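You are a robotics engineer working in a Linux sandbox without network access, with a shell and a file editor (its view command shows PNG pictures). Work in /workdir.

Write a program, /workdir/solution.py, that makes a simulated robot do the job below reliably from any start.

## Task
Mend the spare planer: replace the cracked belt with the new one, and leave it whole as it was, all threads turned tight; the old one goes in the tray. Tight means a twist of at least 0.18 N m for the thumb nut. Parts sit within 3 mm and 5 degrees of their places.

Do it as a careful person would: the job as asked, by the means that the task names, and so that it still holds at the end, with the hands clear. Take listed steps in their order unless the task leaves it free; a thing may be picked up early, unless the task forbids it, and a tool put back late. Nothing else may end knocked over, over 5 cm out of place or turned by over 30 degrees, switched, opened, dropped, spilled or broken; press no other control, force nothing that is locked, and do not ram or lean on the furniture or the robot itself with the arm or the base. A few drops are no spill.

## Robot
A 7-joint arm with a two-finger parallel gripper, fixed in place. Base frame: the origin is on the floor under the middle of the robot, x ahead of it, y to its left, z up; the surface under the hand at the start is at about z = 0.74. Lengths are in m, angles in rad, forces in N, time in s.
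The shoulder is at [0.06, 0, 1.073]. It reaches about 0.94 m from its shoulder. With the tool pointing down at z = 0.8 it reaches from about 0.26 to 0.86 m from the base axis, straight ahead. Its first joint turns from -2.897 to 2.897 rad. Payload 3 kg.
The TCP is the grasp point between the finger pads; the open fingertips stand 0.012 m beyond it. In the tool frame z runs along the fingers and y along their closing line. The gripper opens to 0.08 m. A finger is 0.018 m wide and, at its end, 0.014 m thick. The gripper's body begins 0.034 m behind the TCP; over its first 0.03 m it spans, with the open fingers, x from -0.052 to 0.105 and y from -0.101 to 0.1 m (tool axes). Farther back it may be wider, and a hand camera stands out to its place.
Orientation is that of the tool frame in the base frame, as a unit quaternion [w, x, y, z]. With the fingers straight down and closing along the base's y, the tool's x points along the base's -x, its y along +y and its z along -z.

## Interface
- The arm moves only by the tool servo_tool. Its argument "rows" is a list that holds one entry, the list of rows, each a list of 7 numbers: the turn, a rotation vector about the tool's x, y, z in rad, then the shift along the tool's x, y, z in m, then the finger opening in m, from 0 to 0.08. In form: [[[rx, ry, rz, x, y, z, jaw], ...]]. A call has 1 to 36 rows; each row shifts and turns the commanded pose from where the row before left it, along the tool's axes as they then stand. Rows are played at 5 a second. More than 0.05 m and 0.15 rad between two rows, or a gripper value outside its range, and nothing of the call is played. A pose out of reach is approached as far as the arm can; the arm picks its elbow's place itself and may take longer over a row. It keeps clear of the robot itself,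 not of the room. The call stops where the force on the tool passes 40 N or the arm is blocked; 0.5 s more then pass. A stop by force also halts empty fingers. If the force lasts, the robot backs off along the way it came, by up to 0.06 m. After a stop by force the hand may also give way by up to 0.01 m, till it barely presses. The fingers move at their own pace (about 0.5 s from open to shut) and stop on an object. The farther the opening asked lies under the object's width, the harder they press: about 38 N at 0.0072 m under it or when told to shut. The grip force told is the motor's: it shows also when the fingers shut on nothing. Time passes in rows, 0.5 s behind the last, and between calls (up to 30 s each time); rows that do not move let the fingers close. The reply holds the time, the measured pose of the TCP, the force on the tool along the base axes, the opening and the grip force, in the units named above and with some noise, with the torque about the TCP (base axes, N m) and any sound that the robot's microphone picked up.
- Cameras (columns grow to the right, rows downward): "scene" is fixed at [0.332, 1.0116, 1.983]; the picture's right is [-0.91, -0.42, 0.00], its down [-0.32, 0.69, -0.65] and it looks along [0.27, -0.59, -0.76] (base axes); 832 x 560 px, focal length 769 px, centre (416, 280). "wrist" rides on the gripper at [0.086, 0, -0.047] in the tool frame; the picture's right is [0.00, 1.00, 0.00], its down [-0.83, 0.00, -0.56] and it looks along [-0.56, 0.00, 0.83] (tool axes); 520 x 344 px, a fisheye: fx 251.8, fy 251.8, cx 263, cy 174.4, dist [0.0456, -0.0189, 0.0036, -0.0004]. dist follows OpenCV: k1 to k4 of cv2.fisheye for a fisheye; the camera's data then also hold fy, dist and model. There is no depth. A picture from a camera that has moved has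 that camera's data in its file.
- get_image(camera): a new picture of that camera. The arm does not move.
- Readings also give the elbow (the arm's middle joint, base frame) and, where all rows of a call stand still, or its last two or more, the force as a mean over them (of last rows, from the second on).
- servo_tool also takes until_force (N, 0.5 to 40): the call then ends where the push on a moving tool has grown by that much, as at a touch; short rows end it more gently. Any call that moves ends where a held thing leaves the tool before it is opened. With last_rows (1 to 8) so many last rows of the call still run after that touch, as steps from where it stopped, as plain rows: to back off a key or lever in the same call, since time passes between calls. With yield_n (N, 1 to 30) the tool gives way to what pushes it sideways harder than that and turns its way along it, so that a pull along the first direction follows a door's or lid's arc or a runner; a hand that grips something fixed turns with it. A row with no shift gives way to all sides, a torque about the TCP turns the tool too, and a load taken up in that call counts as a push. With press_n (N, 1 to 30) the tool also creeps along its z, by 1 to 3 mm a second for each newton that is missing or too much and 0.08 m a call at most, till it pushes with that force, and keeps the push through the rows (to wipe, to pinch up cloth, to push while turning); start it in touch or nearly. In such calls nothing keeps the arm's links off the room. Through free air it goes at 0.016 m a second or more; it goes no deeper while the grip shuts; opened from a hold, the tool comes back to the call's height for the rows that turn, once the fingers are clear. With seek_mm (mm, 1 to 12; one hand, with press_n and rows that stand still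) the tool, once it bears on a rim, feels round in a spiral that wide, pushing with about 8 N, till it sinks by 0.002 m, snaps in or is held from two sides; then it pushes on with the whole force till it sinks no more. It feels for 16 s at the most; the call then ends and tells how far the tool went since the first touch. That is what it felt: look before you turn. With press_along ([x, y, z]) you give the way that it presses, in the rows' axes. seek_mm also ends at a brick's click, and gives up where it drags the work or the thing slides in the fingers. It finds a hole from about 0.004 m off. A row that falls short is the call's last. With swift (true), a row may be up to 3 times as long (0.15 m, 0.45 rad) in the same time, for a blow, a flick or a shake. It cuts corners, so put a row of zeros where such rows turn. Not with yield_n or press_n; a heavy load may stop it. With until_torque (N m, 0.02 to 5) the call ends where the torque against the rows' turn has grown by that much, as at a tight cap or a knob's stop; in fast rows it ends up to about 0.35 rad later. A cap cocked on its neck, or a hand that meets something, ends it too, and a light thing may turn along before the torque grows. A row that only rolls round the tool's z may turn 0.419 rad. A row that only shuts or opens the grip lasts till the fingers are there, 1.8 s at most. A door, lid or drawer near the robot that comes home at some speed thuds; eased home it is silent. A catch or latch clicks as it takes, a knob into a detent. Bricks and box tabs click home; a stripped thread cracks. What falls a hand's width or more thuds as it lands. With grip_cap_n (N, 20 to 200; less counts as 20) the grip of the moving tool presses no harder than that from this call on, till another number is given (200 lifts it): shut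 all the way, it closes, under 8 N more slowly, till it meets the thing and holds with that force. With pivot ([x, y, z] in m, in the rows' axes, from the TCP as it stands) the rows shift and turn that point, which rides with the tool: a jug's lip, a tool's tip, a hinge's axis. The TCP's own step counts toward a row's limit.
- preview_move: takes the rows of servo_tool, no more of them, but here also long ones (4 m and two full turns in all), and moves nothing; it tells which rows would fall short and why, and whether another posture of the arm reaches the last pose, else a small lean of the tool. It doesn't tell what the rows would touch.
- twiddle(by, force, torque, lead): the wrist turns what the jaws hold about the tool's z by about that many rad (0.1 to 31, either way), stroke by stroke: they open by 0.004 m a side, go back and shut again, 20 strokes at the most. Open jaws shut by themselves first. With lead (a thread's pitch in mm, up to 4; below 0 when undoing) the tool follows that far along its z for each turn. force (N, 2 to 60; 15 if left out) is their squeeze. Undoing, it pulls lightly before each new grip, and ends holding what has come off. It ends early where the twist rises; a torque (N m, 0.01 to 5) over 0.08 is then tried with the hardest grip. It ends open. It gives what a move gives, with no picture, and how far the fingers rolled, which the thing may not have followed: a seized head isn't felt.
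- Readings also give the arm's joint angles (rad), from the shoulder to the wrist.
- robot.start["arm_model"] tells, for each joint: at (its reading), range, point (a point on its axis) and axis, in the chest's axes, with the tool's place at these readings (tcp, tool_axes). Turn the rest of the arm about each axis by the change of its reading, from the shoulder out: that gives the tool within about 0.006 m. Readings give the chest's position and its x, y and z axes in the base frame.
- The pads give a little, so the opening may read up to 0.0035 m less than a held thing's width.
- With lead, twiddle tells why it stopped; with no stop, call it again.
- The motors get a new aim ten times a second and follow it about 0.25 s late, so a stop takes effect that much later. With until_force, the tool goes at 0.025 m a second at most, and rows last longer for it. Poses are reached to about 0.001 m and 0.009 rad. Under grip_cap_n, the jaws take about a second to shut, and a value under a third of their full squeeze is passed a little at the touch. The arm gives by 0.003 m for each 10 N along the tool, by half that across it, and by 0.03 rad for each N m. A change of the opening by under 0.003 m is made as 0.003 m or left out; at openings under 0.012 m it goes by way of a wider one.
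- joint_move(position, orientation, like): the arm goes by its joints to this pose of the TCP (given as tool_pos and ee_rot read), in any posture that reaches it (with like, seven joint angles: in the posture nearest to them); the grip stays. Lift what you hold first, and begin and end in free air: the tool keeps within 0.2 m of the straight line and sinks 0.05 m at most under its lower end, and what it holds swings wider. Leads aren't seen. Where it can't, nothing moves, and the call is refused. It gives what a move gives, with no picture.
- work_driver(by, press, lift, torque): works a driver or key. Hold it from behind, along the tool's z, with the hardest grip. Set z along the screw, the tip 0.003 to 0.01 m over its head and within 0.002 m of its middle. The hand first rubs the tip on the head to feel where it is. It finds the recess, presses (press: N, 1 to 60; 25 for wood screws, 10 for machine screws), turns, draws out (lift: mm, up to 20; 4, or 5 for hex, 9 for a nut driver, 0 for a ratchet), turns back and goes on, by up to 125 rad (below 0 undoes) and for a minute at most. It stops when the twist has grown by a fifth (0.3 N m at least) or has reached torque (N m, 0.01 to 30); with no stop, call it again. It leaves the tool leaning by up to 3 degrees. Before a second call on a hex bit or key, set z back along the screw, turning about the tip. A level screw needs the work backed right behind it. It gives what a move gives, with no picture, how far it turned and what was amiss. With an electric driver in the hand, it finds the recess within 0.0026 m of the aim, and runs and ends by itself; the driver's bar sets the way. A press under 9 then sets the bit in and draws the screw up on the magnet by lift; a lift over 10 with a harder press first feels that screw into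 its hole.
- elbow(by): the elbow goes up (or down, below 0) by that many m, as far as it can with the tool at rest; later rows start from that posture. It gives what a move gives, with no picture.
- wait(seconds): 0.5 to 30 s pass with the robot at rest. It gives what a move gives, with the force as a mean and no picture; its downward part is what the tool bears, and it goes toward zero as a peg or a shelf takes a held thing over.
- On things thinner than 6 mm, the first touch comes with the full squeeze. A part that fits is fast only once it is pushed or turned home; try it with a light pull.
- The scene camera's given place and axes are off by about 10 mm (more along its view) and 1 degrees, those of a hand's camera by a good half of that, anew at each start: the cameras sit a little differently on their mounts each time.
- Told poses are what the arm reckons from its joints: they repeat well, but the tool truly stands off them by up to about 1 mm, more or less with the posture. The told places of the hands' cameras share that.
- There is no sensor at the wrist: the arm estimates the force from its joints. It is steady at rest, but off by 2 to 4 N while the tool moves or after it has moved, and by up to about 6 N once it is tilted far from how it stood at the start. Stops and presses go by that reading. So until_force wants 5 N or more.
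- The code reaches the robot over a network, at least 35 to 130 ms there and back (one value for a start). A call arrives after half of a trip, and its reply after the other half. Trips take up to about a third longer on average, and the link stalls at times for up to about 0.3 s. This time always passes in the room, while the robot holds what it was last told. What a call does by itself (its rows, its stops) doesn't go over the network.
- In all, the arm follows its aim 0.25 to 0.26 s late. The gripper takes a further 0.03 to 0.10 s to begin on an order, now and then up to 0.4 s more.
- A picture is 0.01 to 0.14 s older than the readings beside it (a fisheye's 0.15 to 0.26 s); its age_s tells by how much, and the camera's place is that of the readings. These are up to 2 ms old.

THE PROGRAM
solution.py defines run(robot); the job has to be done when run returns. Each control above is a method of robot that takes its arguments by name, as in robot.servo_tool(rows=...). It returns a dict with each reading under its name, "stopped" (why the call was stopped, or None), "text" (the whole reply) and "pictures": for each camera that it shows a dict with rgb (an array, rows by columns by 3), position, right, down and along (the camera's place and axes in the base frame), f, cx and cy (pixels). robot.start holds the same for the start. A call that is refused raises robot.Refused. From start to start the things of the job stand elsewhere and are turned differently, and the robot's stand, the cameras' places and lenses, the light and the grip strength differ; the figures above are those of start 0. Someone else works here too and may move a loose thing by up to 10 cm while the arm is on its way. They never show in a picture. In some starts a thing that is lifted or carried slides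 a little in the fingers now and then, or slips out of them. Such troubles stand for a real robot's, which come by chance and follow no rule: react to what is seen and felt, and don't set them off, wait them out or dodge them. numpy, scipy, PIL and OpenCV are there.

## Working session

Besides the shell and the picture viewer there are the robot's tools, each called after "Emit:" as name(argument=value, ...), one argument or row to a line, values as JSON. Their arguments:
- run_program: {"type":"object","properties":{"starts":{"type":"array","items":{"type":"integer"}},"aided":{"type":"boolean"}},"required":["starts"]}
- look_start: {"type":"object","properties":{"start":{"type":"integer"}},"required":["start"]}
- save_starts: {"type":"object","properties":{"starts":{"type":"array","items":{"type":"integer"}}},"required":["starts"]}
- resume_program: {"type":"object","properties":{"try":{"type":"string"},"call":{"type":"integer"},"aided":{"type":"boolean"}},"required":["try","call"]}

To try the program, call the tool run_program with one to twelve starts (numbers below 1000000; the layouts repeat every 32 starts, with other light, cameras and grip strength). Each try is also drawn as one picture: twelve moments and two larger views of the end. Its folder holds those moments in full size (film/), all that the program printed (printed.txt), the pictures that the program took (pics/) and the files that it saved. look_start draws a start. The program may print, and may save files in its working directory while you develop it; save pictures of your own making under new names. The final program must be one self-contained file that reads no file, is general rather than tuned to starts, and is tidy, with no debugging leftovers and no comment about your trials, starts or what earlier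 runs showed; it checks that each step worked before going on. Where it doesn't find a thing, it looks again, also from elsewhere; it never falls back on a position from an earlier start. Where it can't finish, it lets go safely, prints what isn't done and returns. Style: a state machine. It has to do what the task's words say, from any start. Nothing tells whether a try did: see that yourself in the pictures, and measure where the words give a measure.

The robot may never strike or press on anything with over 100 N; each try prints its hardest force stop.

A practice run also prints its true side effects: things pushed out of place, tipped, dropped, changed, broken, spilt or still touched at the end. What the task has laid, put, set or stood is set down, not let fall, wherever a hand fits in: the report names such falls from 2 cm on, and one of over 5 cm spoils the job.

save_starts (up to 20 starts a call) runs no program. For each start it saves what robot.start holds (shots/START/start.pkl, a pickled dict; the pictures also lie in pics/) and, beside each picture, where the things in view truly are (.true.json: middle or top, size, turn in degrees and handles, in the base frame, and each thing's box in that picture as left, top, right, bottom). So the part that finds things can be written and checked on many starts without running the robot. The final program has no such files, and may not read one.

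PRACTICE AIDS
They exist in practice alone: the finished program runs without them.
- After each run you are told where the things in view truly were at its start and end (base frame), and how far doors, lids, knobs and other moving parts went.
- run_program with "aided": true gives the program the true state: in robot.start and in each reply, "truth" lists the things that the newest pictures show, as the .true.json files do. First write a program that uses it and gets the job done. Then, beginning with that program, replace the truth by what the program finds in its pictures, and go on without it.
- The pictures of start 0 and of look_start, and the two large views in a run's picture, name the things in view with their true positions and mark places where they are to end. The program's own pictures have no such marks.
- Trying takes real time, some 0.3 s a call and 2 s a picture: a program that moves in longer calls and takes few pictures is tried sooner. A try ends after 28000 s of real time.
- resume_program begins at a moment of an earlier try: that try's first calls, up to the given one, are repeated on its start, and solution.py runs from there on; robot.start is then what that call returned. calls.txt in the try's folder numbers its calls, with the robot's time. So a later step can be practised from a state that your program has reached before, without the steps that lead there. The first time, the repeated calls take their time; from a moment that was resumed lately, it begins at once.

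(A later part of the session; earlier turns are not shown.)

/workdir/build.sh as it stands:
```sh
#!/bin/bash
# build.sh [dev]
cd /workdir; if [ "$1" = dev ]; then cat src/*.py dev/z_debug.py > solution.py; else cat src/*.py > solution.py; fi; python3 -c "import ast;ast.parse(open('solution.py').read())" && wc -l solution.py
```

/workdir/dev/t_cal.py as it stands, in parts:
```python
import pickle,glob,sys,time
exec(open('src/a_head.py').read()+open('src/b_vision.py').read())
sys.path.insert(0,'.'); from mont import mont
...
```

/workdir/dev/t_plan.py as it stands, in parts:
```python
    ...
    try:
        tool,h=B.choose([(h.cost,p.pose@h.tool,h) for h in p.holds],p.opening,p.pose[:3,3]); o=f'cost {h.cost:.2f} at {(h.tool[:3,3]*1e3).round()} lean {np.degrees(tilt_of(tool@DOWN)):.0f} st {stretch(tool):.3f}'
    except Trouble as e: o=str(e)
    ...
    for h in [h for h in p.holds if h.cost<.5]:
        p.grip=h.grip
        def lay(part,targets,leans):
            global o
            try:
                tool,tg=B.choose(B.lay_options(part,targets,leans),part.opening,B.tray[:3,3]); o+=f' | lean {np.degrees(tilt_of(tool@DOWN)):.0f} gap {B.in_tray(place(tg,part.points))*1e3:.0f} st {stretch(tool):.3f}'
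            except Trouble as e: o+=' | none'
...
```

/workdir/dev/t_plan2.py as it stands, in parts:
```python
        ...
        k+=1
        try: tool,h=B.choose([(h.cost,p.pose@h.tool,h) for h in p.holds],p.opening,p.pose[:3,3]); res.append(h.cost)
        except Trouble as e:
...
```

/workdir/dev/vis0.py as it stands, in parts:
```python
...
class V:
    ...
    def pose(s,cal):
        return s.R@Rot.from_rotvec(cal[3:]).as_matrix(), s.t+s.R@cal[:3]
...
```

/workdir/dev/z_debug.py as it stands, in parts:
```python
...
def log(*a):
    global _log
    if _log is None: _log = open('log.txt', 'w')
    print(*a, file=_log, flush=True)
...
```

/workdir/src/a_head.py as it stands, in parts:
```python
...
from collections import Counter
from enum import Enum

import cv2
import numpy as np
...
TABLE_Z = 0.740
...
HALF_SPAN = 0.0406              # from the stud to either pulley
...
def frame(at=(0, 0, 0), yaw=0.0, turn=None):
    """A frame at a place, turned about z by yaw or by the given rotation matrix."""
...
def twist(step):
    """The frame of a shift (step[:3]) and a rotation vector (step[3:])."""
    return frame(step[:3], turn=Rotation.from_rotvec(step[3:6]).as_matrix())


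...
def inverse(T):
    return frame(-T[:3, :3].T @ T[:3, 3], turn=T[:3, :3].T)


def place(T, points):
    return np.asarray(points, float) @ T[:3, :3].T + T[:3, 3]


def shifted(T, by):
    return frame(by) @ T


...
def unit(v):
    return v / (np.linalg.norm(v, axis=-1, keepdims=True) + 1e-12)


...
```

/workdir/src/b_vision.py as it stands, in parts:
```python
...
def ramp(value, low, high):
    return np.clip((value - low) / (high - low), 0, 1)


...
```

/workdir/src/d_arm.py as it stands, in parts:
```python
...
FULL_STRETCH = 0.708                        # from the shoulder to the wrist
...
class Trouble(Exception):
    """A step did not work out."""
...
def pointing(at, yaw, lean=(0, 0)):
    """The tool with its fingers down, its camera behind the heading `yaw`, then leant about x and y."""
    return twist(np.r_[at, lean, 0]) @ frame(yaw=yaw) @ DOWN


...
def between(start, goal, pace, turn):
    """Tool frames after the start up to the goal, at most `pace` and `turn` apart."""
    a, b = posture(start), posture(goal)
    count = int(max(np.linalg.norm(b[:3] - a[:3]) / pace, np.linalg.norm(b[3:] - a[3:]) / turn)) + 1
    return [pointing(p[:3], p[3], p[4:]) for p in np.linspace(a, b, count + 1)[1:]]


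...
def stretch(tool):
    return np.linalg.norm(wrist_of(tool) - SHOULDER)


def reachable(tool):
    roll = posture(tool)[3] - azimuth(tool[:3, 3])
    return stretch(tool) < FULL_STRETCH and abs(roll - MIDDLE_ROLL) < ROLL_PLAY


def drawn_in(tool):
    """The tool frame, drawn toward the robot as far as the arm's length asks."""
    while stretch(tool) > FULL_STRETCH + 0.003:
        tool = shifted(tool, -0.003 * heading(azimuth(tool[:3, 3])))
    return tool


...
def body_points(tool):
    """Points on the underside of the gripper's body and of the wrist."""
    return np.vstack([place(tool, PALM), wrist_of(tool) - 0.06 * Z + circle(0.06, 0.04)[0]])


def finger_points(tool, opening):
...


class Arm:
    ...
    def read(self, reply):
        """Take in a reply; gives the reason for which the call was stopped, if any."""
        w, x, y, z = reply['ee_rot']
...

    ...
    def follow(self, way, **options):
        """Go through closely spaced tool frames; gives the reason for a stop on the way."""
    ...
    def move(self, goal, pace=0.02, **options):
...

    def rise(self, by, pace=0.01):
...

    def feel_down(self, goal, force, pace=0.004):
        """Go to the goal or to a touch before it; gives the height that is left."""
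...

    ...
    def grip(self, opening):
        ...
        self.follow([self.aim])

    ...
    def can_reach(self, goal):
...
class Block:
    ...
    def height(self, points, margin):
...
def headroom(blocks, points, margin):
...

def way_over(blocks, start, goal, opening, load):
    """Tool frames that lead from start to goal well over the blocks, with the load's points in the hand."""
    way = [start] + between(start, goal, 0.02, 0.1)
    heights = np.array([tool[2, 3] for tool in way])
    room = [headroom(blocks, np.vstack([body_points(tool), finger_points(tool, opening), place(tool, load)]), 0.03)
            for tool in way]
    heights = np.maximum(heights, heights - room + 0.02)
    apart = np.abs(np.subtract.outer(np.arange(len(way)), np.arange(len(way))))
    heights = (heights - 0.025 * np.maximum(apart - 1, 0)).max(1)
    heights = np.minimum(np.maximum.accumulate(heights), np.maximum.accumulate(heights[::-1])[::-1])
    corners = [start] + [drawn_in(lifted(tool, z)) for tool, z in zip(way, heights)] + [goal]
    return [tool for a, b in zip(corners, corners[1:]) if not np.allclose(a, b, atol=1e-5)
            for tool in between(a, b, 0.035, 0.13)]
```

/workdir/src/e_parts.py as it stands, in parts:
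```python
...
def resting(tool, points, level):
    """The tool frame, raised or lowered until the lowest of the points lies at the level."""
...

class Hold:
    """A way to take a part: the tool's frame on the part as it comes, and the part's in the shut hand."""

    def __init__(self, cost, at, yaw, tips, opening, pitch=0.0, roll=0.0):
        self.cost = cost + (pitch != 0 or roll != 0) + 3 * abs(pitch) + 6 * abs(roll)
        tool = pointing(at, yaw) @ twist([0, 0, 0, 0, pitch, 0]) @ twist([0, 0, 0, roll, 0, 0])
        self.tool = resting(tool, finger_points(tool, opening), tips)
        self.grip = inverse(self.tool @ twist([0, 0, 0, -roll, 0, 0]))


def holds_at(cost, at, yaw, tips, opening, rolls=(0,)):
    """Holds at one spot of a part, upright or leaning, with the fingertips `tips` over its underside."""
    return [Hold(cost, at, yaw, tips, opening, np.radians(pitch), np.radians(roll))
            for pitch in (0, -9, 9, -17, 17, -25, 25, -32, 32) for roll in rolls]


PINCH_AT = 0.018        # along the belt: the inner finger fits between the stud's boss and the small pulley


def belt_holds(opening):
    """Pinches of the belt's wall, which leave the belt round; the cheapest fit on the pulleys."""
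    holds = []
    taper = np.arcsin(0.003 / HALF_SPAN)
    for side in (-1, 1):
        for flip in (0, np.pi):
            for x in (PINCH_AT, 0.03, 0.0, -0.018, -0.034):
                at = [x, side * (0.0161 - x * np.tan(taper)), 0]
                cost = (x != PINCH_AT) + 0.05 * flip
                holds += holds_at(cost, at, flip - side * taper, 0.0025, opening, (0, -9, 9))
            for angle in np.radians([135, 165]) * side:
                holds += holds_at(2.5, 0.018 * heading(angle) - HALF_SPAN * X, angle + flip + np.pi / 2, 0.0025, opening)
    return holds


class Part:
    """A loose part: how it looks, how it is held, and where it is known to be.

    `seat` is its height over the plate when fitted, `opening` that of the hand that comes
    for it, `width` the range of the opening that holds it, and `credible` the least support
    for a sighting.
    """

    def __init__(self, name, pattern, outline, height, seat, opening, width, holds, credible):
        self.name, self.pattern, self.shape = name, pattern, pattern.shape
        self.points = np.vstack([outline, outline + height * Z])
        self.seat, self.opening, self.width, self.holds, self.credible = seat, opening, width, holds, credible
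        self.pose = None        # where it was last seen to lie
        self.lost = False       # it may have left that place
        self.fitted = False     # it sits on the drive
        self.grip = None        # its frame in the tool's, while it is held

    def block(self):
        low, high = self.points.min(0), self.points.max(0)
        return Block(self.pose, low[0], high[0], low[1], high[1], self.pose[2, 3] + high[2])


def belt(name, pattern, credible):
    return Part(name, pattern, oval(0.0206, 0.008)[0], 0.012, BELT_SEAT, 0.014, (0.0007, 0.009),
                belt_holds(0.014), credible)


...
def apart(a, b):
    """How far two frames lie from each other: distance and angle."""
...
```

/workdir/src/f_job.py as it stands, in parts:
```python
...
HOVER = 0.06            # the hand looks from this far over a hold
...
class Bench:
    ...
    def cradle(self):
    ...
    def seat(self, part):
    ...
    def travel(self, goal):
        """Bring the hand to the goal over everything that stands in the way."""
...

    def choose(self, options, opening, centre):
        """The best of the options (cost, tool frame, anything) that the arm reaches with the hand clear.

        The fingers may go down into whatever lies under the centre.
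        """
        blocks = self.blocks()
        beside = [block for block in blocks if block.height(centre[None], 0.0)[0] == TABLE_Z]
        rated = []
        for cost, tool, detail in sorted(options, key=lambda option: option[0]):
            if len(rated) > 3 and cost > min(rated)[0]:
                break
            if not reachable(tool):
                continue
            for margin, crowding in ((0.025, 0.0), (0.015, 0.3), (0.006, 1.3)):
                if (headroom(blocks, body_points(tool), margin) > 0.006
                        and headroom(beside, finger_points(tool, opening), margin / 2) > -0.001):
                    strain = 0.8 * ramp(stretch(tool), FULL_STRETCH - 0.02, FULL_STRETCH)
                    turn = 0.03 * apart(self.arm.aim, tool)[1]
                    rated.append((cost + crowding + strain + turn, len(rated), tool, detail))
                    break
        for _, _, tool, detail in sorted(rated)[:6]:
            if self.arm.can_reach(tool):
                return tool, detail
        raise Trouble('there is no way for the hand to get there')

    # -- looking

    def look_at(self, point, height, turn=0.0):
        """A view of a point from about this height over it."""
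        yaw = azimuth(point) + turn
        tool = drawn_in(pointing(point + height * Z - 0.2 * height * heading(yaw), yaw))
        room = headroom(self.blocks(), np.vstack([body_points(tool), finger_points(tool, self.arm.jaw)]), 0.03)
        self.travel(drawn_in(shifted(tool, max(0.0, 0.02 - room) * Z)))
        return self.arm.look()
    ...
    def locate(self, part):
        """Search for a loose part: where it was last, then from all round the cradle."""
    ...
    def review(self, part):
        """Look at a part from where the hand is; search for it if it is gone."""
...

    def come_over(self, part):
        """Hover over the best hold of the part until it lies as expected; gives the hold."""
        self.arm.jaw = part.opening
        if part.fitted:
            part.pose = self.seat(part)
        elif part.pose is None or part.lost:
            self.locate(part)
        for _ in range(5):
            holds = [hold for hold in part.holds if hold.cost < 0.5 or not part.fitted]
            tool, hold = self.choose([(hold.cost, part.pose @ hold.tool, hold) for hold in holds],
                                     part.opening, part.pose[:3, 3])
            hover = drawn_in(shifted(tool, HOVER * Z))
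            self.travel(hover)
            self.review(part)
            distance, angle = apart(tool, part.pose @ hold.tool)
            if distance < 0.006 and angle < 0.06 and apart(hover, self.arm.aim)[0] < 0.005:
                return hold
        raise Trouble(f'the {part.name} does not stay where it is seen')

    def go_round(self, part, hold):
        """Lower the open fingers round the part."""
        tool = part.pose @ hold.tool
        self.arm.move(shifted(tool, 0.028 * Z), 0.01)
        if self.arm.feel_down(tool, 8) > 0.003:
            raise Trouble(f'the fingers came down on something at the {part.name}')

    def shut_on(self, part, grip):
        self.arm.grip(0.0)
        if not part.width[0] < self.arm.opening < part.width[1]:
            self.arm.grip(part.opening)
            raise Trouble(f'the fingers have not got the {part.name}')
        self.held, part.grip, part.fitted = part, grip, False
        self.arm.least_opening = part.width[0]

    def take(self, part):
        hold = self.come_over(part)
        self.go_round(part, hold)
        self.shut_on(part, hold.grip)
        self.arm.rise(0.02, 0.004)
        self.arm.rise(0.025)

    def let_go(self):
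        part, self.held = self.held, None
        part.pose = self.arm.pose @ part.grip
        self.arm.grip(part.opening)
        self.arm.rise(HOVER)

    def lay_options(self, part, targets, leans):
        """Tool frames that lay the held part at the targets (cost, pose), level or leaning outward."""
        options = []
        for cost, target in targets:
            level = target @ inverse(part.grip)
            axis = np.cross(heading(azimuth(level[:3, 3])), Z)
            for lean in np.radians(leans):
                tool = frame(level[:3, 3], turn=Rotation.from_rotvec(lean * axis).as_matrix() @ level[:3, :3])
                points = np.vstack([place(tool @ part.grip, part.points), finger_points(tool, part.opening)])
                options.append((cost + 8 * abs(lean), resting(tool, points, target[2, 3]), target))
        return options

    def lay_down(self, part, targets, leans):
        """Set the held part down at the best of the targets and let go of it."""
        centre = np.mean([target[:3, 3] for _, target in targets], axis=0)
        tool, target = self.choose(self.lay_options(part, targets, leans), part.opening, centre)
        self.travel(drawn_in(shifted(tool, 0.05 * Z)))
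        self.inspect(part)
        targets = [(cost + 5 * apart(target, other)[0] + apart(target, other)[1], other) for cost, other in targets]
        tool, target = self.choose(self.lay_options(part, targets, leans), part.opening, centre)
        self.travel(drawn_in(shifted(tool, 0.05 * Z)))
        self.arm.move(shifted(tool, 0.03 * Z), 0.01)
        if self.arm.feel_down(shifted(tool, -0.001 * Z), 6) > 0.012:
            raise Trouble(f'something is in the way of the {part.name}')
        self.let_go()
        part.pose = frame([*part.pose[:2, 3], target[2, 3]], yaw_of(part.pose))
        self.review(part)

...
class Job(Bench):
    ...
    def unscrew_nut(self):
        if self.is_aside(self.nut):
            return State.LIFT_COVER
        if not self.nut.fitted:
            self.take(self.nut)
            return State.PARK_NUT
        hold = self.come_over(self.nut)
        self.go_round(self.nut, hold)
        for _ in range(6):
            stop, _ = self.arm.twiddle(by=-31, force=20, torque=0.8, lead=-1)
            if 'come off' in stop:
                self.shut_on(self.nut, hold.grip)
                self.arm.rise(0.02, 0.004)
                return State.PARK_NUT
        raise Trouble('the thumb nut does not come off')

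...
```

```bash
cd /workdir; python3 - <<'EOF'
p='src/e_parts.py'; s=open(p).read()
a=s.index('class Hold:'); b=s.index('class Part:')
s=s[:a]+'''class Hold:
    """A way to come at a part: the tool's frame on the part, with the fingertips `tips` over its underside.

    A hook does not shut on the part: one finger stands in it, to slide it along the table.
    """

    def __init__(self, cost, tool, tips, opening, hook=False):
        self.cost, self.opening, self.hook = cost, opening, hook
        self.tool = resting(tool, finger_points(tool, opening), tips)


def pitched(at, yaw, pitch):
    return pointing(at, yaw) @ twist([0, 0, 0, 0, pitch, 0])


PITCHES = np.radians([0, -9, 9, -17, 17, -25, 25, -32, 32])
PINCH_AT = 0.018        # along the belt: the inner finger fits between the stud's boss and the small pulley


def holds_at(cost, at, yaw, tips, opening):
    """Holds at one spot of a part, upright or leaning along the pads."""
    return [Hold(cost + 1.5 * (pitch != 0) + 3 * abs(pitch), pitched(at, yaw, pitch), tips, opening)
            for pitch in PITCHES]


def belt_pinches():
    """Holds on the belt's wall, which leave the belt round."""
    taper = np.arcsin(0.003 / HALF_SPAN)
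    return [hold for side in (-1, 1) for flip in (0, np.pi) for x in (PINCH_AT, 0.03, 0.0, -0.018, -0.034)
            for hold in holds_at(1.5 * (x != PINCH_AT) + 0.05 * flip, [x, side * (0.0161 - x * np.tan(taper)), 0],
                                 flip - side * taper, 0.0025, 0.014)]


def belt_hooks():
    """One finger of the wide open hand inside the belt, and the other outside."""
    def inside(points):
        along = np.clip(points[:, 0], -HALF_SPAN, HALF_SPAN)
        return 0.0146 - 0.003 * along / HALF_SPAN - np.hypot(points[:, 0] - along, points[:, 1])

    finger = np.array([(x, y, z) for x in (-0.009, 0.009) for y in (0.04, 0.054) for z in (0.004, 0.012)])
    hooks = []
    for x, yaw, side, pitch in product((-0.038, -0.02, 0.0, 0.02), np.radians(range(0, 360, 15)), (-1, 1), PITCHES):
        near, far = finger * [1, side, 1], finger * [1, -side, 1]
        tool = pitched(x * X, yaw, pitch) @ frame(-near.mean(0))
        play = inside(place(tool, near)).min()
        if play > 0.002 and inside(place(tool, far)).max() < -0.008:
            hooks.append(Hold(0.6 + 2 * abs(pitch) + 0.001 / play, tool, 0.004, 0.08, hook=True))
    return hooks


'''+s[b:]
s=s.replace('''    `seat` is its height over the plate when fitted, `opening` that of the hand that comes
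    for it, `width`''','''    `seat` is its height over the plate when fitted, `opening` that of the hand that lets go
    of it, `width`''')
s=s.replace("belt_holds(0.014), credible)","belt_pinches() + belt_hooks(), credible)")
open(p,'w').write(s)
p='src/a_head.py'; s=open(p).read()
s=s.replace("from enum import Enum\n","from enum import Enum\nfrom itertools import product\n"); open(p,'w').write(s)

p='src/f_job.py'; s=open(p).read()
a=s.index('    def choose(self'); b=s.index('    # -- looking')
s=s[:a]+'''    def choose(self, options, centre):
        """The best of the options (cost, tool frame, opening, anything) that the arm reaches with the hand clear.

        The fingers may go down into whatever lies under the centre.
        """
        blocks = self.blocks()
        beside = [block for block in blocks if block.height(centre[None], 0.0)[0] == TABLE_Z]
        rated = []
        for cost, tool, opening, detail in sorted(options, key=lambda option: option[0]):
            if len(rated) > 3 and cost > min(rated)[0]:
                break
            if reachable(tool):
                cost += (crowding(blocks, beside, tool, opening) + 0.03 * apart(self.arm.aim, tool)[1]
                         + 0.5 * ramp(stretch(tool), FULL_STRETCH - 0.015, FULL_STRETCH))
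                if np.isfinite(cost):
                    rated.append((cost, len(rated), tool, detail))
        for _, _, tool, detail in sorted(rated)[:6]:
            if self.arm.can_reach(tool):
                return tool, detail
        raise Trouble('there is no way for the hand to get there')

'''+s[b:]
a=s.index('    def come_over(self'); b=s.index('    def let_go(self')
s=s[:a]+'''    def come_over(self, part):
        """Hover over the best hold of the part until it lies as expected; gives the hold."""
        if part.fitted:
            part.pose = self.seat(part)
        elif part.pose is None or part.lost:
            self.locate(part)
        for _ in range(5):
            holds = [hold for hold in part.holds if (hold.cost < 0.5 or not part.fitted)
                     and (not hold.hook or part.pose[2, 3] < TABLE_Z + 0.002)]
            tool, hold = self.choose([(hold.cost, part.pose @ hold.tool, hold.opening, hold) for hold in holds],
                                     part.pose[:3, 3])
            hover = drawn_in(shifted(tool, HOVER * Z))
            self.arm.jaw = hold.opening
            self.travel(hover)
            self.review(part)
            distance, angle = apart(tool, part.pose @ hold.tool)
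            if distance < 0.006 and angle < 0.06 and apart(hover, self.arm.aim)[0] < 0.005:
                return hold
        raise Trouble(f'the {part.name} does not stay where it is seen')

    def go_round(self, part, hold):
        """Lower the open fingers round the part."""
        tool = part.pose @ hold.tool
        self.arm.move(shifted(tool, 0.028 * Z), 0.01)
        if self.arm.feel_down(tool, 8) > 0.003:
            raise Trouble(f'the fingers came down on something at the {part.name}')

    def shut_on(self, part, hold):
        self.arm.grip(0.0)
        if not part.width[0] < self.arm.opening < part.width[1]:
            self.arm.grip(hold.opening)
            raise Trouble(f'the fingers have not got the {part.name}')
        self.held, part.grip, part.fitted = part, inverse(hold.tool), False
        self.arm.least_opening = part.width[0]

    def slide(self, part, hold):
        """Draw a hooked belt along the table into the open, toward the robot."""
        part.lost = True
        blocks, start = self.blocks(), self.arm.aim
        x, y, _ = place(inverse(self.cradle), part.pose[:3, 3])
        ways = []
        for aside in np.arange(-0.12, 0.13, 0.03):
            shift = self.cradle[:3, :3] @ [min(-0.17 - x, -0.03), aside, 0]
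            way = between(start, shifted(start, shift), 0.01, 0.1)
            cramped = np.mean([min(crowding(blocks, blocks, tool, hold.opening), 99) for tool in way])
            ways.append((cramped + 3 * abs(abs(y + aside) - 0.29) + abs(aside), len(ways), way, shift))
        _, _, way, shift = min(ways)
        self.arm.follow(way, until_force=12)
        part.pose = shifted(part.pose, self.arm.pose[:3, 3] - start[:3, 3])
        self.arm.move(shifted(self.arm.aim, -0.006 * unit(shift)))
        self.arm.rise(HOVER)

    def take(self, part):
        for _ in range(4):
            hold = self.come_over(part)
            self.go_round(part, hold)
            if hold.hook:
                self.slide(part, hold)
                continue
            self.shut_on(part, hold)
            self.arm.rise(0.02, 0.004)
            self.arm.rise(0.025)
            return
        raise Trouble(f'the {part.name} does not come into the open')

'''+s[b:]
s=s.replace("resting(tool, points, target[2, 3]), target))","resting(tool, points, target[2, 3]), part.opening, target))")
s=s.replace("self.lay_options(part, targets, leans), part.opening, centre)","self.lay_options(part, targets, leans), centre)")
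s=s.replace("self.shut_on(self.nut, hold.grip)","self.shut_on(self.nut, hold)")
open(p,'w').write(s)
p='src/d_arm.py'; s=open(p).read()
s=s.replace('''def way_over(''','''def crowding(blocks, beside, tool, opening):
    """A cost for how near the hand comes to the blocks, and its fingers to those beside them."""
    for margin, cost in ((0.025, 0.0), (0.015, 0.3), (0.007, 1.3)):
        if (headroom(blocks, body_points(tool), margin) > 0.006
                and headroom(beside, finger_points(tool, opening), margin / 2) > -0.001):
            return cost
    return np.inf


def way_over(''')
open(p,'w').write(s)
for f in ('dev/t_plan.py','dev/t_plan2.py'):
    s=open(f).read()
    s=s.replace("p.pose@h.tool,h) for h in p.holds],p.opening,","p.pose@h.tool,h.opening,h) for h in p.holds],").replace("leans),part.opening,","leans),").replace("p.grip=h.grip","p.grip=inverse(h.tool)").replace("o=f'cost","o=f'{h.hook} cost")
    open(f,'w').write(s)
EOF
python3 dev/t_plan.py | cut -c1-70;python3 dev/t_plan2.py
```

```text
0 False cost 0.00 at [ 18. -15.  14.] lean 0 st 0.645 | lean 0 gap 24 
1 True cost 0.72 at [-38.  47.  16.] lean 0 st 0.684 | lean 0 gap 26 s
2 True cost 1.34 at [-28.  46.  18.] lean 17 st 0.697 | lean 0 gap 16 
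3 False cost 0.00 at [ 18. -15.  14.] lean 0 st 0.697 | lean 0 gap 13 
4 True cost 1.08 at [-84. -11.  17.] lean 9 st 0.618 | lean 15 gap 13 
5 True cost 0.80 at [47. -0. 16.] lean 0 st 0.687 | lean 0 gap 13 st 0
6 True cost 0.73 at [-85.   0.  16.] lean 0 st 0.648 | lean 0 gap 9 st
7 False cost 0.00 at [18. 15. 14.] lean 0 st 0.628 | lean 0 gap 13 st 
8 False cost 0.00 at [ 18. -15.  14.] lean 0 st 0.667 | lean 0 gap 24 
9 False cost 0.00 at [ 18. -15.  14.] lean 0 st 0.653 | lean 10 gap 9 
10 True cost 1.04 at [ 65. -12.  16.] lean 0 st 0.678 | lean 0 gap 13 
11 False cost 0.00 at [18. 15. 14.] lean 0 st 0.641 | lean 0 gap 13 st
12 False cost 0.16 at [ 18. -15.  14.] lean 0 st 0.451 | lean 0 gap 13
13 False cost 0.16 at [ 18. -15.  14.] lean 0 st 0.523 | lean 0 gap 13
14 False cost 0.00 at [ 18. -15.  14.] lean 0 st 0.695 | lean 0 gap 13
15 False cost 0.00 at [ 18. -15.  14.] lean 0 st 0.652 | lean 0 gap 26
16 False cost 0.00 at [ 18. -15.  14.] lean 0 st 0.698 | lean 0 gap 9 
17 False cost 0.16 at [ 18. -15.  14.] lean 0 st 0.696 | lean 0 gap 13
18 True cost 0.75 at [-83. -12.  16.] lean 0 st 0.518 | lean 0 gap 26 
19 True cost 0.74 at [ 0. 47. 16.] lean 0 st 0.686 | lean 0 gap 24 st 
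20 True cost 0.88 at [ 32. -45.  16.] lean 0 st 0.692 | lean 0 gap 6 s
21 False cost 0.00 at [18. 15. 14.] lean 0 st 0.623 | lean 0 gap 13 st
22 True cost 0.72 at [-20. -47.  16.] lean 0 st 0.677 | lean 0 gap 6 s
23 True cost 0.72 at [-38.  47.  16.] lean 0 st 0.681 | lean 0 gap 13 
24 False cost 0.00 at [ 18. -15.  14.] lean 0 st 0.650 | lean 0 gap 13
25 True cost 0.80 at [47. -0. 16.] lean 0 st 0.602 | lean 0 gap 26 st 
26 True cost 0.72 at [-38. -47.  16.] lean 0 st 0.681 | lean 0 gap 13 
27 False cost 0.16 at [ 18. -15.  14.] lean 0 st 0.674 | lean 0 gap 16
28 True cost 1.52 at [ 46. -10.  18.] lean 17 st 0.689 | lean 15 gap 1
29 True cost 0.77 at [ 3. 24. 16.] lean 0 st 0.568 | lean 0 gap 6 st 0
30 False cost 0.00 at [18. 15. 14.] lean 0 st 0.670 | lean 0 gap 13 st
31 True cost 1.36 at [-64.  40.  18.] lean 17 st 0.695 | lean 0 gap 24
2 fail r 0.865 [116. 213.] 53.0 card [-64. -64.]
2 fail r 0.929 [154. 292.] 85.0 card [-26.  15.]
31 fail r 0.925 [ 59. 419.] 36.0 card [-92.  60.]
192 [(0.5, 0.47), (1.5, 0.92), (2.4, 0.98), (3.5, 0.98), (50, 0.98)]
```

```bash
cd /workdir; ./build.sh dev
```

```text
1542 solution.py
```

Emit:
run_program(
  starts=[0,28],
  aided=true,
)

```text
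start 0: the program ran to its end; ended at 689 s after 377 calls; force stops 0; side effects: none; picture: runs/014_start0/film.png
truly, at the start (base frame, m): belt middle [0.705, 0.337, 0.746], turned 142.0 degrees; belt cover middle [0.694, 0.03, 0.908], turned -76.0 degrees; thumb nut middle [0.693, 0.033, 0.928], turned -90.0 degrees; service scrap top [0.718, -0.26, 0.744], turned -88.0 degrees
truly, at the end (base frame, m): belt cover middle [0.695, 0.03, 0.908], turned -77.0 degrees; thumb nut middle [0.517, 0.026, 0.747], turned 52.0 degrees; cracked belt middle [0.71, -0.269, 0.75], turned 153.0 degrees; service scrap top [0.718, -0.26, 0.744], turned -88.0 degrees; spare planer middle [0.743, 0.014, 0.846], turned -91.0 degrees
Trouble in "put the thumb nut on its stud": the thumb nut has moved in the fingers
Trouble in "put the thumb nut on its stud": the thumb nut has moved in the fingers
Trouble in "put the thumb nut on its stud": the thumb nut has moved in the fingers
Trouble in "put the thumb nut on its stud": the thumb nut has moved in the fingers
Trouble in "put the thumb nut on its stud": the thumb nut has moved in the fingers
Trouble in "put the thumb nut on its stud": the thumb nut has moved in the fingers
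Trouble in "put the thumb nut on its stud": the thumb nut has moved in the fingers
Not done: take the thumb nut; put the thumb nut on its stud; turn the thumb nut tight

start 28: the program ran to its end; ended at 924 s after 504 calls; force stops 0; side effects: none; picture: runs/014_start28/film.png
truly, at the start (base frame, m): belt middle [0.782, 0.079, 0.746], turned -148.0 degrees; belt cover middle [0.794, -0.12, 0.908], turned -76.0 degrees; thumb nut middle [0.793, -0.117, 0.928], turned -90.0 degrees; service scrap top [0.818, -0.41, 0.744], turned -88.0 degrees
truly, at the end (base frame, m): belt middle [0.792, -0.119, 0.907], turned -76.0 degrees; belt cover middle [0.78, -0.121, 0.918], turned -78.0 degrees; thumb nut middle [0.618, -0.122, 0.747], turned 83.0 degrees; cracked belt middle [0.814, -0.404, 0.75], turned -46.0 degrees; service scrap top [0.818, -0.41, 0.744], turned -88.0 degrees; spare planer middle [0.841, -0.133, 0.846], turned -90.0 degrees; tray middle [0.818, -0.41, 0.755], turned -88.0 degrees
Trouble in "take the belt cover": the belt cover does not stay where it is seen
Trouble in "take the belt cover": the belt cover does not stay where it is seen
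Trouble in "take the belt cover": the belt cover does not stay where it is seen
Trouble in "take the belt cover": the belt cover does not stay where it is seen
Trouble in "take the belt cover": the belt cover does not stay where it is seen
Trouble in "take the belt cover": the belt cover does not stay where it is seen
Not done: take the belt cover; put the belt cover back; take the thumb nut; put the thumb nut on its stud; turn the thumb nut tight
```

```bash
cd /workdir; ls runs | tail -3
```

```text
013_start0
014_start0
014_start28
```

```bash
cd /workdir; cat > lg.sh <<'EOF'
#!/bin/bash
# lg.sh run : high-level log
grep -E '^(=|>|!|Trace|  File|[A-Za-z]*Error)|stopped|preview|sound|heard' runs/$1/log.txt | cut -c1-${2:-200}
EOF
chmod +x lg.sh; ./lg.sh 014_start0 | head -120
```

```text
=== survey (call 0, cpu 0)
> find_planer [691.1 33.5 896.0 yaw 103.4 tilt 0.0]
> calibrate_camera ('[693.6 33.0 896.0 yaw 104.1 tilt 0.0]', array([-0.2, -1.2, 11.4,  0.6,  0. , -0.5]))
> find_card [852.7 452.5 740.0 yaw -5.6 tilt 0.0]
> locate ('new belt', '[708.7 335.8 740.0 yaw -37.8 tilt 0.0]')
> find_tray [724.6 -259.2 740.0 yaw 2.0 tilt 0.0]
=== unscrew_nut (call 42, cpu 3)
> choose ('[693.6 33.0 936.0 yaw -15.9 lean [ 0. -0.]]', 0.551, 0.0)
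> review_drive ('[693.7 33.0 896.0 yaw 104.1 tilt 0.0]', 0.61)
> review ('thumb nut', '[693.7 33.0 921.0 yaw 104.1 tilt 0.0]', 0.61)
  #51 twidd  {'by': -31, 'force': 20, 'torque': 0.8, 'lead': -1} t=238.4 p=[0.6931, 0.0328, 0.9462] F=[-0.3, 0.9, -1.1] w=0.0237 fingers rolled: -6.283 strokes: 3 stopped: it has come off its thread a
=== park_nut (call 53, cpu 3)
> choose ('[528.8 22.8 755.0 yaw -29.9 lean [ 0. -0.]]', 0.397, '')
> inspect ('thumb nut', 'tool on part', '[6.2 10.7 18.9 yaw 240.0 lean [ 0. -0.]]', 'part', '[539.8 16.8 786.3 yaw 90.3 tilt 0.2]', 0.75)
> choose ('[518.0 29.0 758.9 yaw -29.9 lean [0. 0.]]', 0.386, '')
> locate ('thumb nut', '[518.6 29.4 740.0 yaw 0.0 tilt 0.0]')
> review ('thumb nut', '[518.6 29.4 740.0 yaw 0.0 tilt 0.0]', 0.22)
=== lift_cover (call 69, cpu 3)
> choose ('[694.5 30.1 912.5 yaw -75.9 lean [ 0. -0.]]', 0.549, 0.0)
> review_drive ('[693.5 33.3 896.0 yaw 104.3 tilt 0.0]', 0.77)
> review ('belt cover', '[693.5 33.3 896.0 yaw 104.3 tilt 0.0]', 0.77)
=== park_cover (call 78, cpu 3)
> choose ('[532.2 -97.6 756.5 yaw 0.3 lean [ 0. -0.]]', 0.409, '')
> inspect ('belt cover', 'tool on part', '[-1.9 0.0 16.4 yaw 181.5 lean [-0.   0.2]]', 'part', '[530.9 -97.4 789.8 yaw 178.6 tilt 0.4]', 0.73)
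> choose ('[531.1 -97.6 756.4 yaw 1.8 lean [ 0.  -0.2]]', 0.408, '')
> review ('belt cover', '[530.0 -97.2 740.0 yaw -178.3 tilt 0.0]', 0.76)
=== pull_old_belt (call 90, cpu 3)
> choose ('[674.7 47.0 915.5 yaw 100.1 lean [ 0. -0.]]', 0.531, 0.0)
> review_drive ('[694.4 33.4 896.0 yaw 104.1 tilt 0.0]', 0.71)
> review ('cracked belt', '[694.4 33.4 901.0 yaw 104.1 tilt 0.0]', 0.71)
=== scrap_old_belt (call 99, cpu 3)
> find_tray [721.7 -259.6 740.0 yaw 1.7 tilt 0.0]
> choose ('[734.9 -265.5 758.5 yaw -32.5 lean [ 0. -0.]]', 0.646, '')
> inspect ('cracked belt', 'tool on part', '[18.7 14.7 14.9 yaw 356.6 lean [-0.  -0.6]]', 'part', '[711.5 -269.2 794.1 yaw -29.1 tilt 0.6]', 0.65)
> choose ('[735.5 -265.8 758.9 yaw -31.6 lean [-0.3 -0.5]]', 0.645, '')
> review ('cracked belt', '[713.2 -269.8 744.0 yaw -27.5 tilt 0.0]', 0.58)
=== take_new_belt (call 114, cpu 4)
> choose ('[713.8 313.1 754.5 yaw -33.5 lean [ 0. -0.]]', 0.647, 0.0)
> review ('new belt', '[708.4 335.3 740.0 yaw -37.9 tilt 0.0]', 0.96)
=== fit_new_belt (call 123, cpu 4)
> inspect ('new belt', 'tool on part', '[17.7 -14.8 15.5 yaw 3.4 lean [ 0.1 -1.2]]', 'part', '[694.9 33.1 939.9 yaw 105.2 tilt 1.1]', 0.88)
  #128 servo 11 {'until_force': 6} t=348.3 p=[0.7045, 0.0546, 0.926] F=[-0.7, 0.1, 0.3] w=0.0019 stopped in row 9: the force on the tool changed by as much as was asked; the commanded pose now lies on
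  #129 servo 5 {'press_n': 6, 'seek_mm': 3} t=356.6 p=[0.7037, 0.0541, 0.9162] F=[0.1, 0.7, 0.2] w=0.0019 the tool went since the first touch: [-0.0007, -0.0005, -0.0013] stopped in row 5: it sank and
> put_on ('new belt', -0.3)
> review_drive ('[693.9 33.1 896.0 yaw 103.9 tilt 0.0]', 0.79)
> is_seated ('new belt', True, '[694.2 33.4 901.9 yaw 103.6 tilt 0.7]', '[693.9 33.1 901.0 yaw 103.9 tilt 0.0]')
=== take_cover (call 140, cpu 4)
> choose ('[533.0 -97.1 756.5 yaw 1.7 lean [ 0. -0.]]', 0.41, 0.0)
> review ('belt cover', '[529.9 -97.3 740.0 yaw -178.4 tilt 0.0]', 0.74)
=== fit_cover (call 149, cpu 4)
> inspect ('belt cover', 'tool on part', '[-4.6 -0.0 17.1 yaw -178.8 lean [0.  0.2]]', 'part', '[693.4 34.8 943.3 yaw 103.0 tilt 0.2]', 0.77)
  #154 servo 15 {'until_force': 6} t=400.9 p=[0.6952, 0.0284, 0.9166] F=[-0.2, 0.4, 1.0] w=0.048 stopped in row 15: the force on the tool changed by as much as was asked; the commanded pose now lies o
  #155 servo 5 {'press_n': 6, 'seek_mm': 3} t=410.7 p=[0.6948, 0.0281, 0.9129] F=[-0.2, 0.2, -0.6] w=0.048 the tool went since the first touch: [-0.0002, -0.0003, -0.0038] stopped in row 5: it sank an
> put_on ('belt cover', -0.2)
> is_seated ('belt cover', False, '[697.8 33.7 900.0 yaw 105.0 tilt 1.0]', '[693.9 33.1 896.0 yaw 103.9 tilt 0.0]')
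=== take_cover (call 166, cpu 4)
> choose ('[698.3 30.7 916.5 yaw 105.0 lean [ 0.4 -0.9]]', 0.55, 0.0)
> review ('belt cover', '[697.8 33.9 900.0 yaw 105.1 tilt 1.0]', 0.76)
=== fit_cover (call 175, cpu 5)
> inspect ('belt cover', 'tool on part', '[-3.0 0.0 16.0 yaw 359.2 lean [ 0.  -0.2]]', 'part', '[694.2 33.1 943.9 yaw 104.5 tilt 0.4]', 0.88)
  #180 servo 15 {'until_force': 6} t=442.7 p=[0.6956, 0.031, 0.9162] F=[0.0, 0.0, 1.3] w=0.048 stopped in row 15: the force on the tool changed by as much as was asked; the commanded pose now lies on 
  #181 servo 5 {'press_n': 6, 'seek_mm': 3} t=451.4 p=[0.6949, 0.0302, 0.9118] F=[-2.5, -1.7, -0.1] w=0.048 the tool went since the first touch: [-0.0007, -0.0008, -0.0041] stopped in row 5: it sank a
> put_on ('belt cover', -0.2)
> review_drive ('[694.9 33.0 896.0 yaw 103.2 tilt 0.0]', 0.7)
> is_seated ('belt cover', True, '[694.8 33.0 896.0 yaw 103.2 tilt 0.1]', '[694.9 33.0 896.0 yaw 103.2 tilt 0.0]')
=== take_nut (call 192, cpu 5)
> choose ('[518.6 29.4 755.0 yaw 30.0 lean [ 0. -0.]]', 0.388, 0.0)
> review ('thumb nut', '[520.6 30.7 740.0 yaw -0.0 tilt 0.0]', 0.51)
=== start_nut (call 201, cpu 5)
> inspect ('thumb nut', 'tool on part', '[-7.4 -4.3 20.2 yaw 30.0 lean [-0. -0.]]', 'part', '[703.5 32.7 953.5 yaw -30.8 tilt 0.1]', 0.67)
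! put_on: the thumb nut has moved in the fingers
> choose ('[521.1 25.4 760.2 yaw -0.8 lean [-0. -0.]]', 0.389, '')
> inspect ('thumb nut', 'tool on part', '[-7.2 -4.2 20.1 yaw 30.0 lean [-0. -0.]]', 'part', '[529.8 26.0 790.1 yaw -30.8 tilt 0.1]', 0.75)
> choose ('[521.4 25.4 760.1 yaw -0.8 lean [-0. -0.]]', 0.389, '')
> locate ('thumb nut', '[517.9 27.5 740.0 yaw 0.0 tilt 0.0]')
> review ('thumb nut', '[517.9 27.5 740.0 yaw 0.0 tilt 0.0]', 0.72)
=== take_nut (call 220, cpu 5)
> choose ('[517.9 27.5 755.0 yaw 0.0 lean [ 0. -0.]]', 0.387, 0.0)
> review ('thumb nut', '[520.6 26.9 740.0 yaw -0.0 tilt 0.0]', 0.52)
=== start_nut (call 229, cpu 5)
> inspect ('thumb nut', 'tool on part', '[-10.7 0.0 20.4 yaw 360.0 lean [-0.  0.]]', 'part', '[705.7 32.0 953.1 yaw -0.9 tilt 0.3]', 0.69)
! put_on: the thumb nut has moved in the fingers
> choose ('[519.1 25.5 760.4 yaw -0.8 lean [-0.  0.]]', 0.386, '')
> inspect ('thumb nut', 'tool on part', '[-10.1 -0.0 20.1 yaw 0.0 lean [-0.  0.]]', 'part', '[529.4 25.9 790.2 yaw -0.9 tilt 0.2]', 0.7)
> choose ('[519.7 25.5 760.1 yaw -0.8 lean [0. 0.]]', 0.387, '')
> review ('thumb nut', '[520.2 26.3 740.0 yaw -0.9 tilt 0.0]', 0.48)
=== take_nut (call 245, cpu 6)
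> choose ('[520.2 26.3 755.0 yaw -0.9 lean [ 0. -0.]]', 0.389, 0.0)
> review ('thumb nut', '[520.6 26.4 740.0 yaw -1.0 tilt 0.0]', 0.48)
=== start_nut (call 254, cpu 6)
> inspect ('thumb nut', 'tool on part', '[-9.5 0.0 19.2 yaw 360.0 lean [-0.  0.]]', 'part', '[704.4 33.7 954.6 yaw -0.6 tilt 0.2]', 0.67)
! put_on: the thumb nut has moved in the fingers
> choose ('[520.2 25.4 759.2 yaw -0.8 lean [-0.  0.]]', 0.388, '')
> inspect ('thumb nut', 'tool on part', '[-9.4 0.0 19.2 yaw 360.0 lean [0. 0.]]', 'part', '[529.0 26.0 790.3 yaw -0.5 tilt 0.4]', 0.75)
> choose ('[520.4 25.4 759.2 yaw -0.8 lean [0. 0.]]', 0.388, '')
> locate ('thumb nut', '[517.6 26.9 740.0 yaw -0.0 tilt 0.0]')
> review ('thumb nut', '[517.6 26.9 740.0 yaw -0.0 tilt 0.0]', 0.75)
=== take_nut (call 273, cpu 6)
> choose ('[517.6 26.9 755.0 yaw -0.0 lean [ 0. -0.]]', 0.387, 0.0)
> review ('thumb nut', '[519.9 26.5 740.0 yaw -0.0 tilt 0.0]', 0.54)
=== start_nut (call 282, cpu 6)
> inspect ('thumb nut', 'tool on part', '[-9.8 0.0 20.2 yaw 360.0 lean [-0.  0.]]', 'part', '[704.6 32.8 953.7 yaw -0.6 tilt 0.2]', 0.63)
! put_on: the thumb nut has moved in the fingers
> choose ('[519.9 25.5 760.2 yaw -0.8 lean [-0.  0.]]', 0.387, '')
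> inspect ('thumb nut', 'tool on part', '[-9.3 0.0 20.0 yaw 360.0 lean [0. 0.]]', 'part', '[529.1 26.0 790.5 yaw -0.6 tilt 0.4]', 0.75)
> choose ('[520.4 25.4 760.0 yaw -0.8 lean [0. 0.]]', 0.388, '')
> locate ('thumb nut', '[517.8 27.2 740.0 yaw 0.0 tilt 0.0]')
> review ('thumb nut', '[517.8 27.2 740.0 yaw 0.0 tilt 0.0]', 0.72)
=== take_nut (call 301, cpu 6)
> choose ('[517.8 27.2 755.0 yaw 0.0 lean [ 0. -0.]]', 0.387, 0.0)
> review ('thumb nut', '[520.5 27.0 740.0 yaw -0.0 tilt 0.0]', 0.58)
=== start_nut (call 310, cpu 6)
> inspect ('thumb nut', 'tool on part', '[-9.8 0.0 19.9 yaw 360.0 lean [ 0. -0.]]', 'part', '[705.3 32.0 952.8 yaw -0.7 tilt 0.1]', 0.67)
! put_on: the thumb nut has moved in the fingers
> choose ('[519.9 25.5 759.9 yaw -0.8 lean [ 0. -0.]]', 0.387, '')
> inspect ('thumb nut', 'tool on part', '[-9.3 -0.0 19.8 yaw 0.0 lean [ 0. -0.]]', 'part', '[529.4 26.9 790.6 yaw -0.7 tilt 0.1]', 0.72)
> choose ('[520.4 25.4 759.8 yaw -0.8 lean [ 0. -0.]]', 0.388, '')
> review ('thumb nut', '[520.1 26.3 740.0 yaw -0.7 tilt 0.0]', 0.43)
=== take_nut (call 326, cpu 7)
> choose ('[520.1 26.3 755.0 yaw -0.7 lean [ 0. -0.]]', 0.389, 0.0)
```

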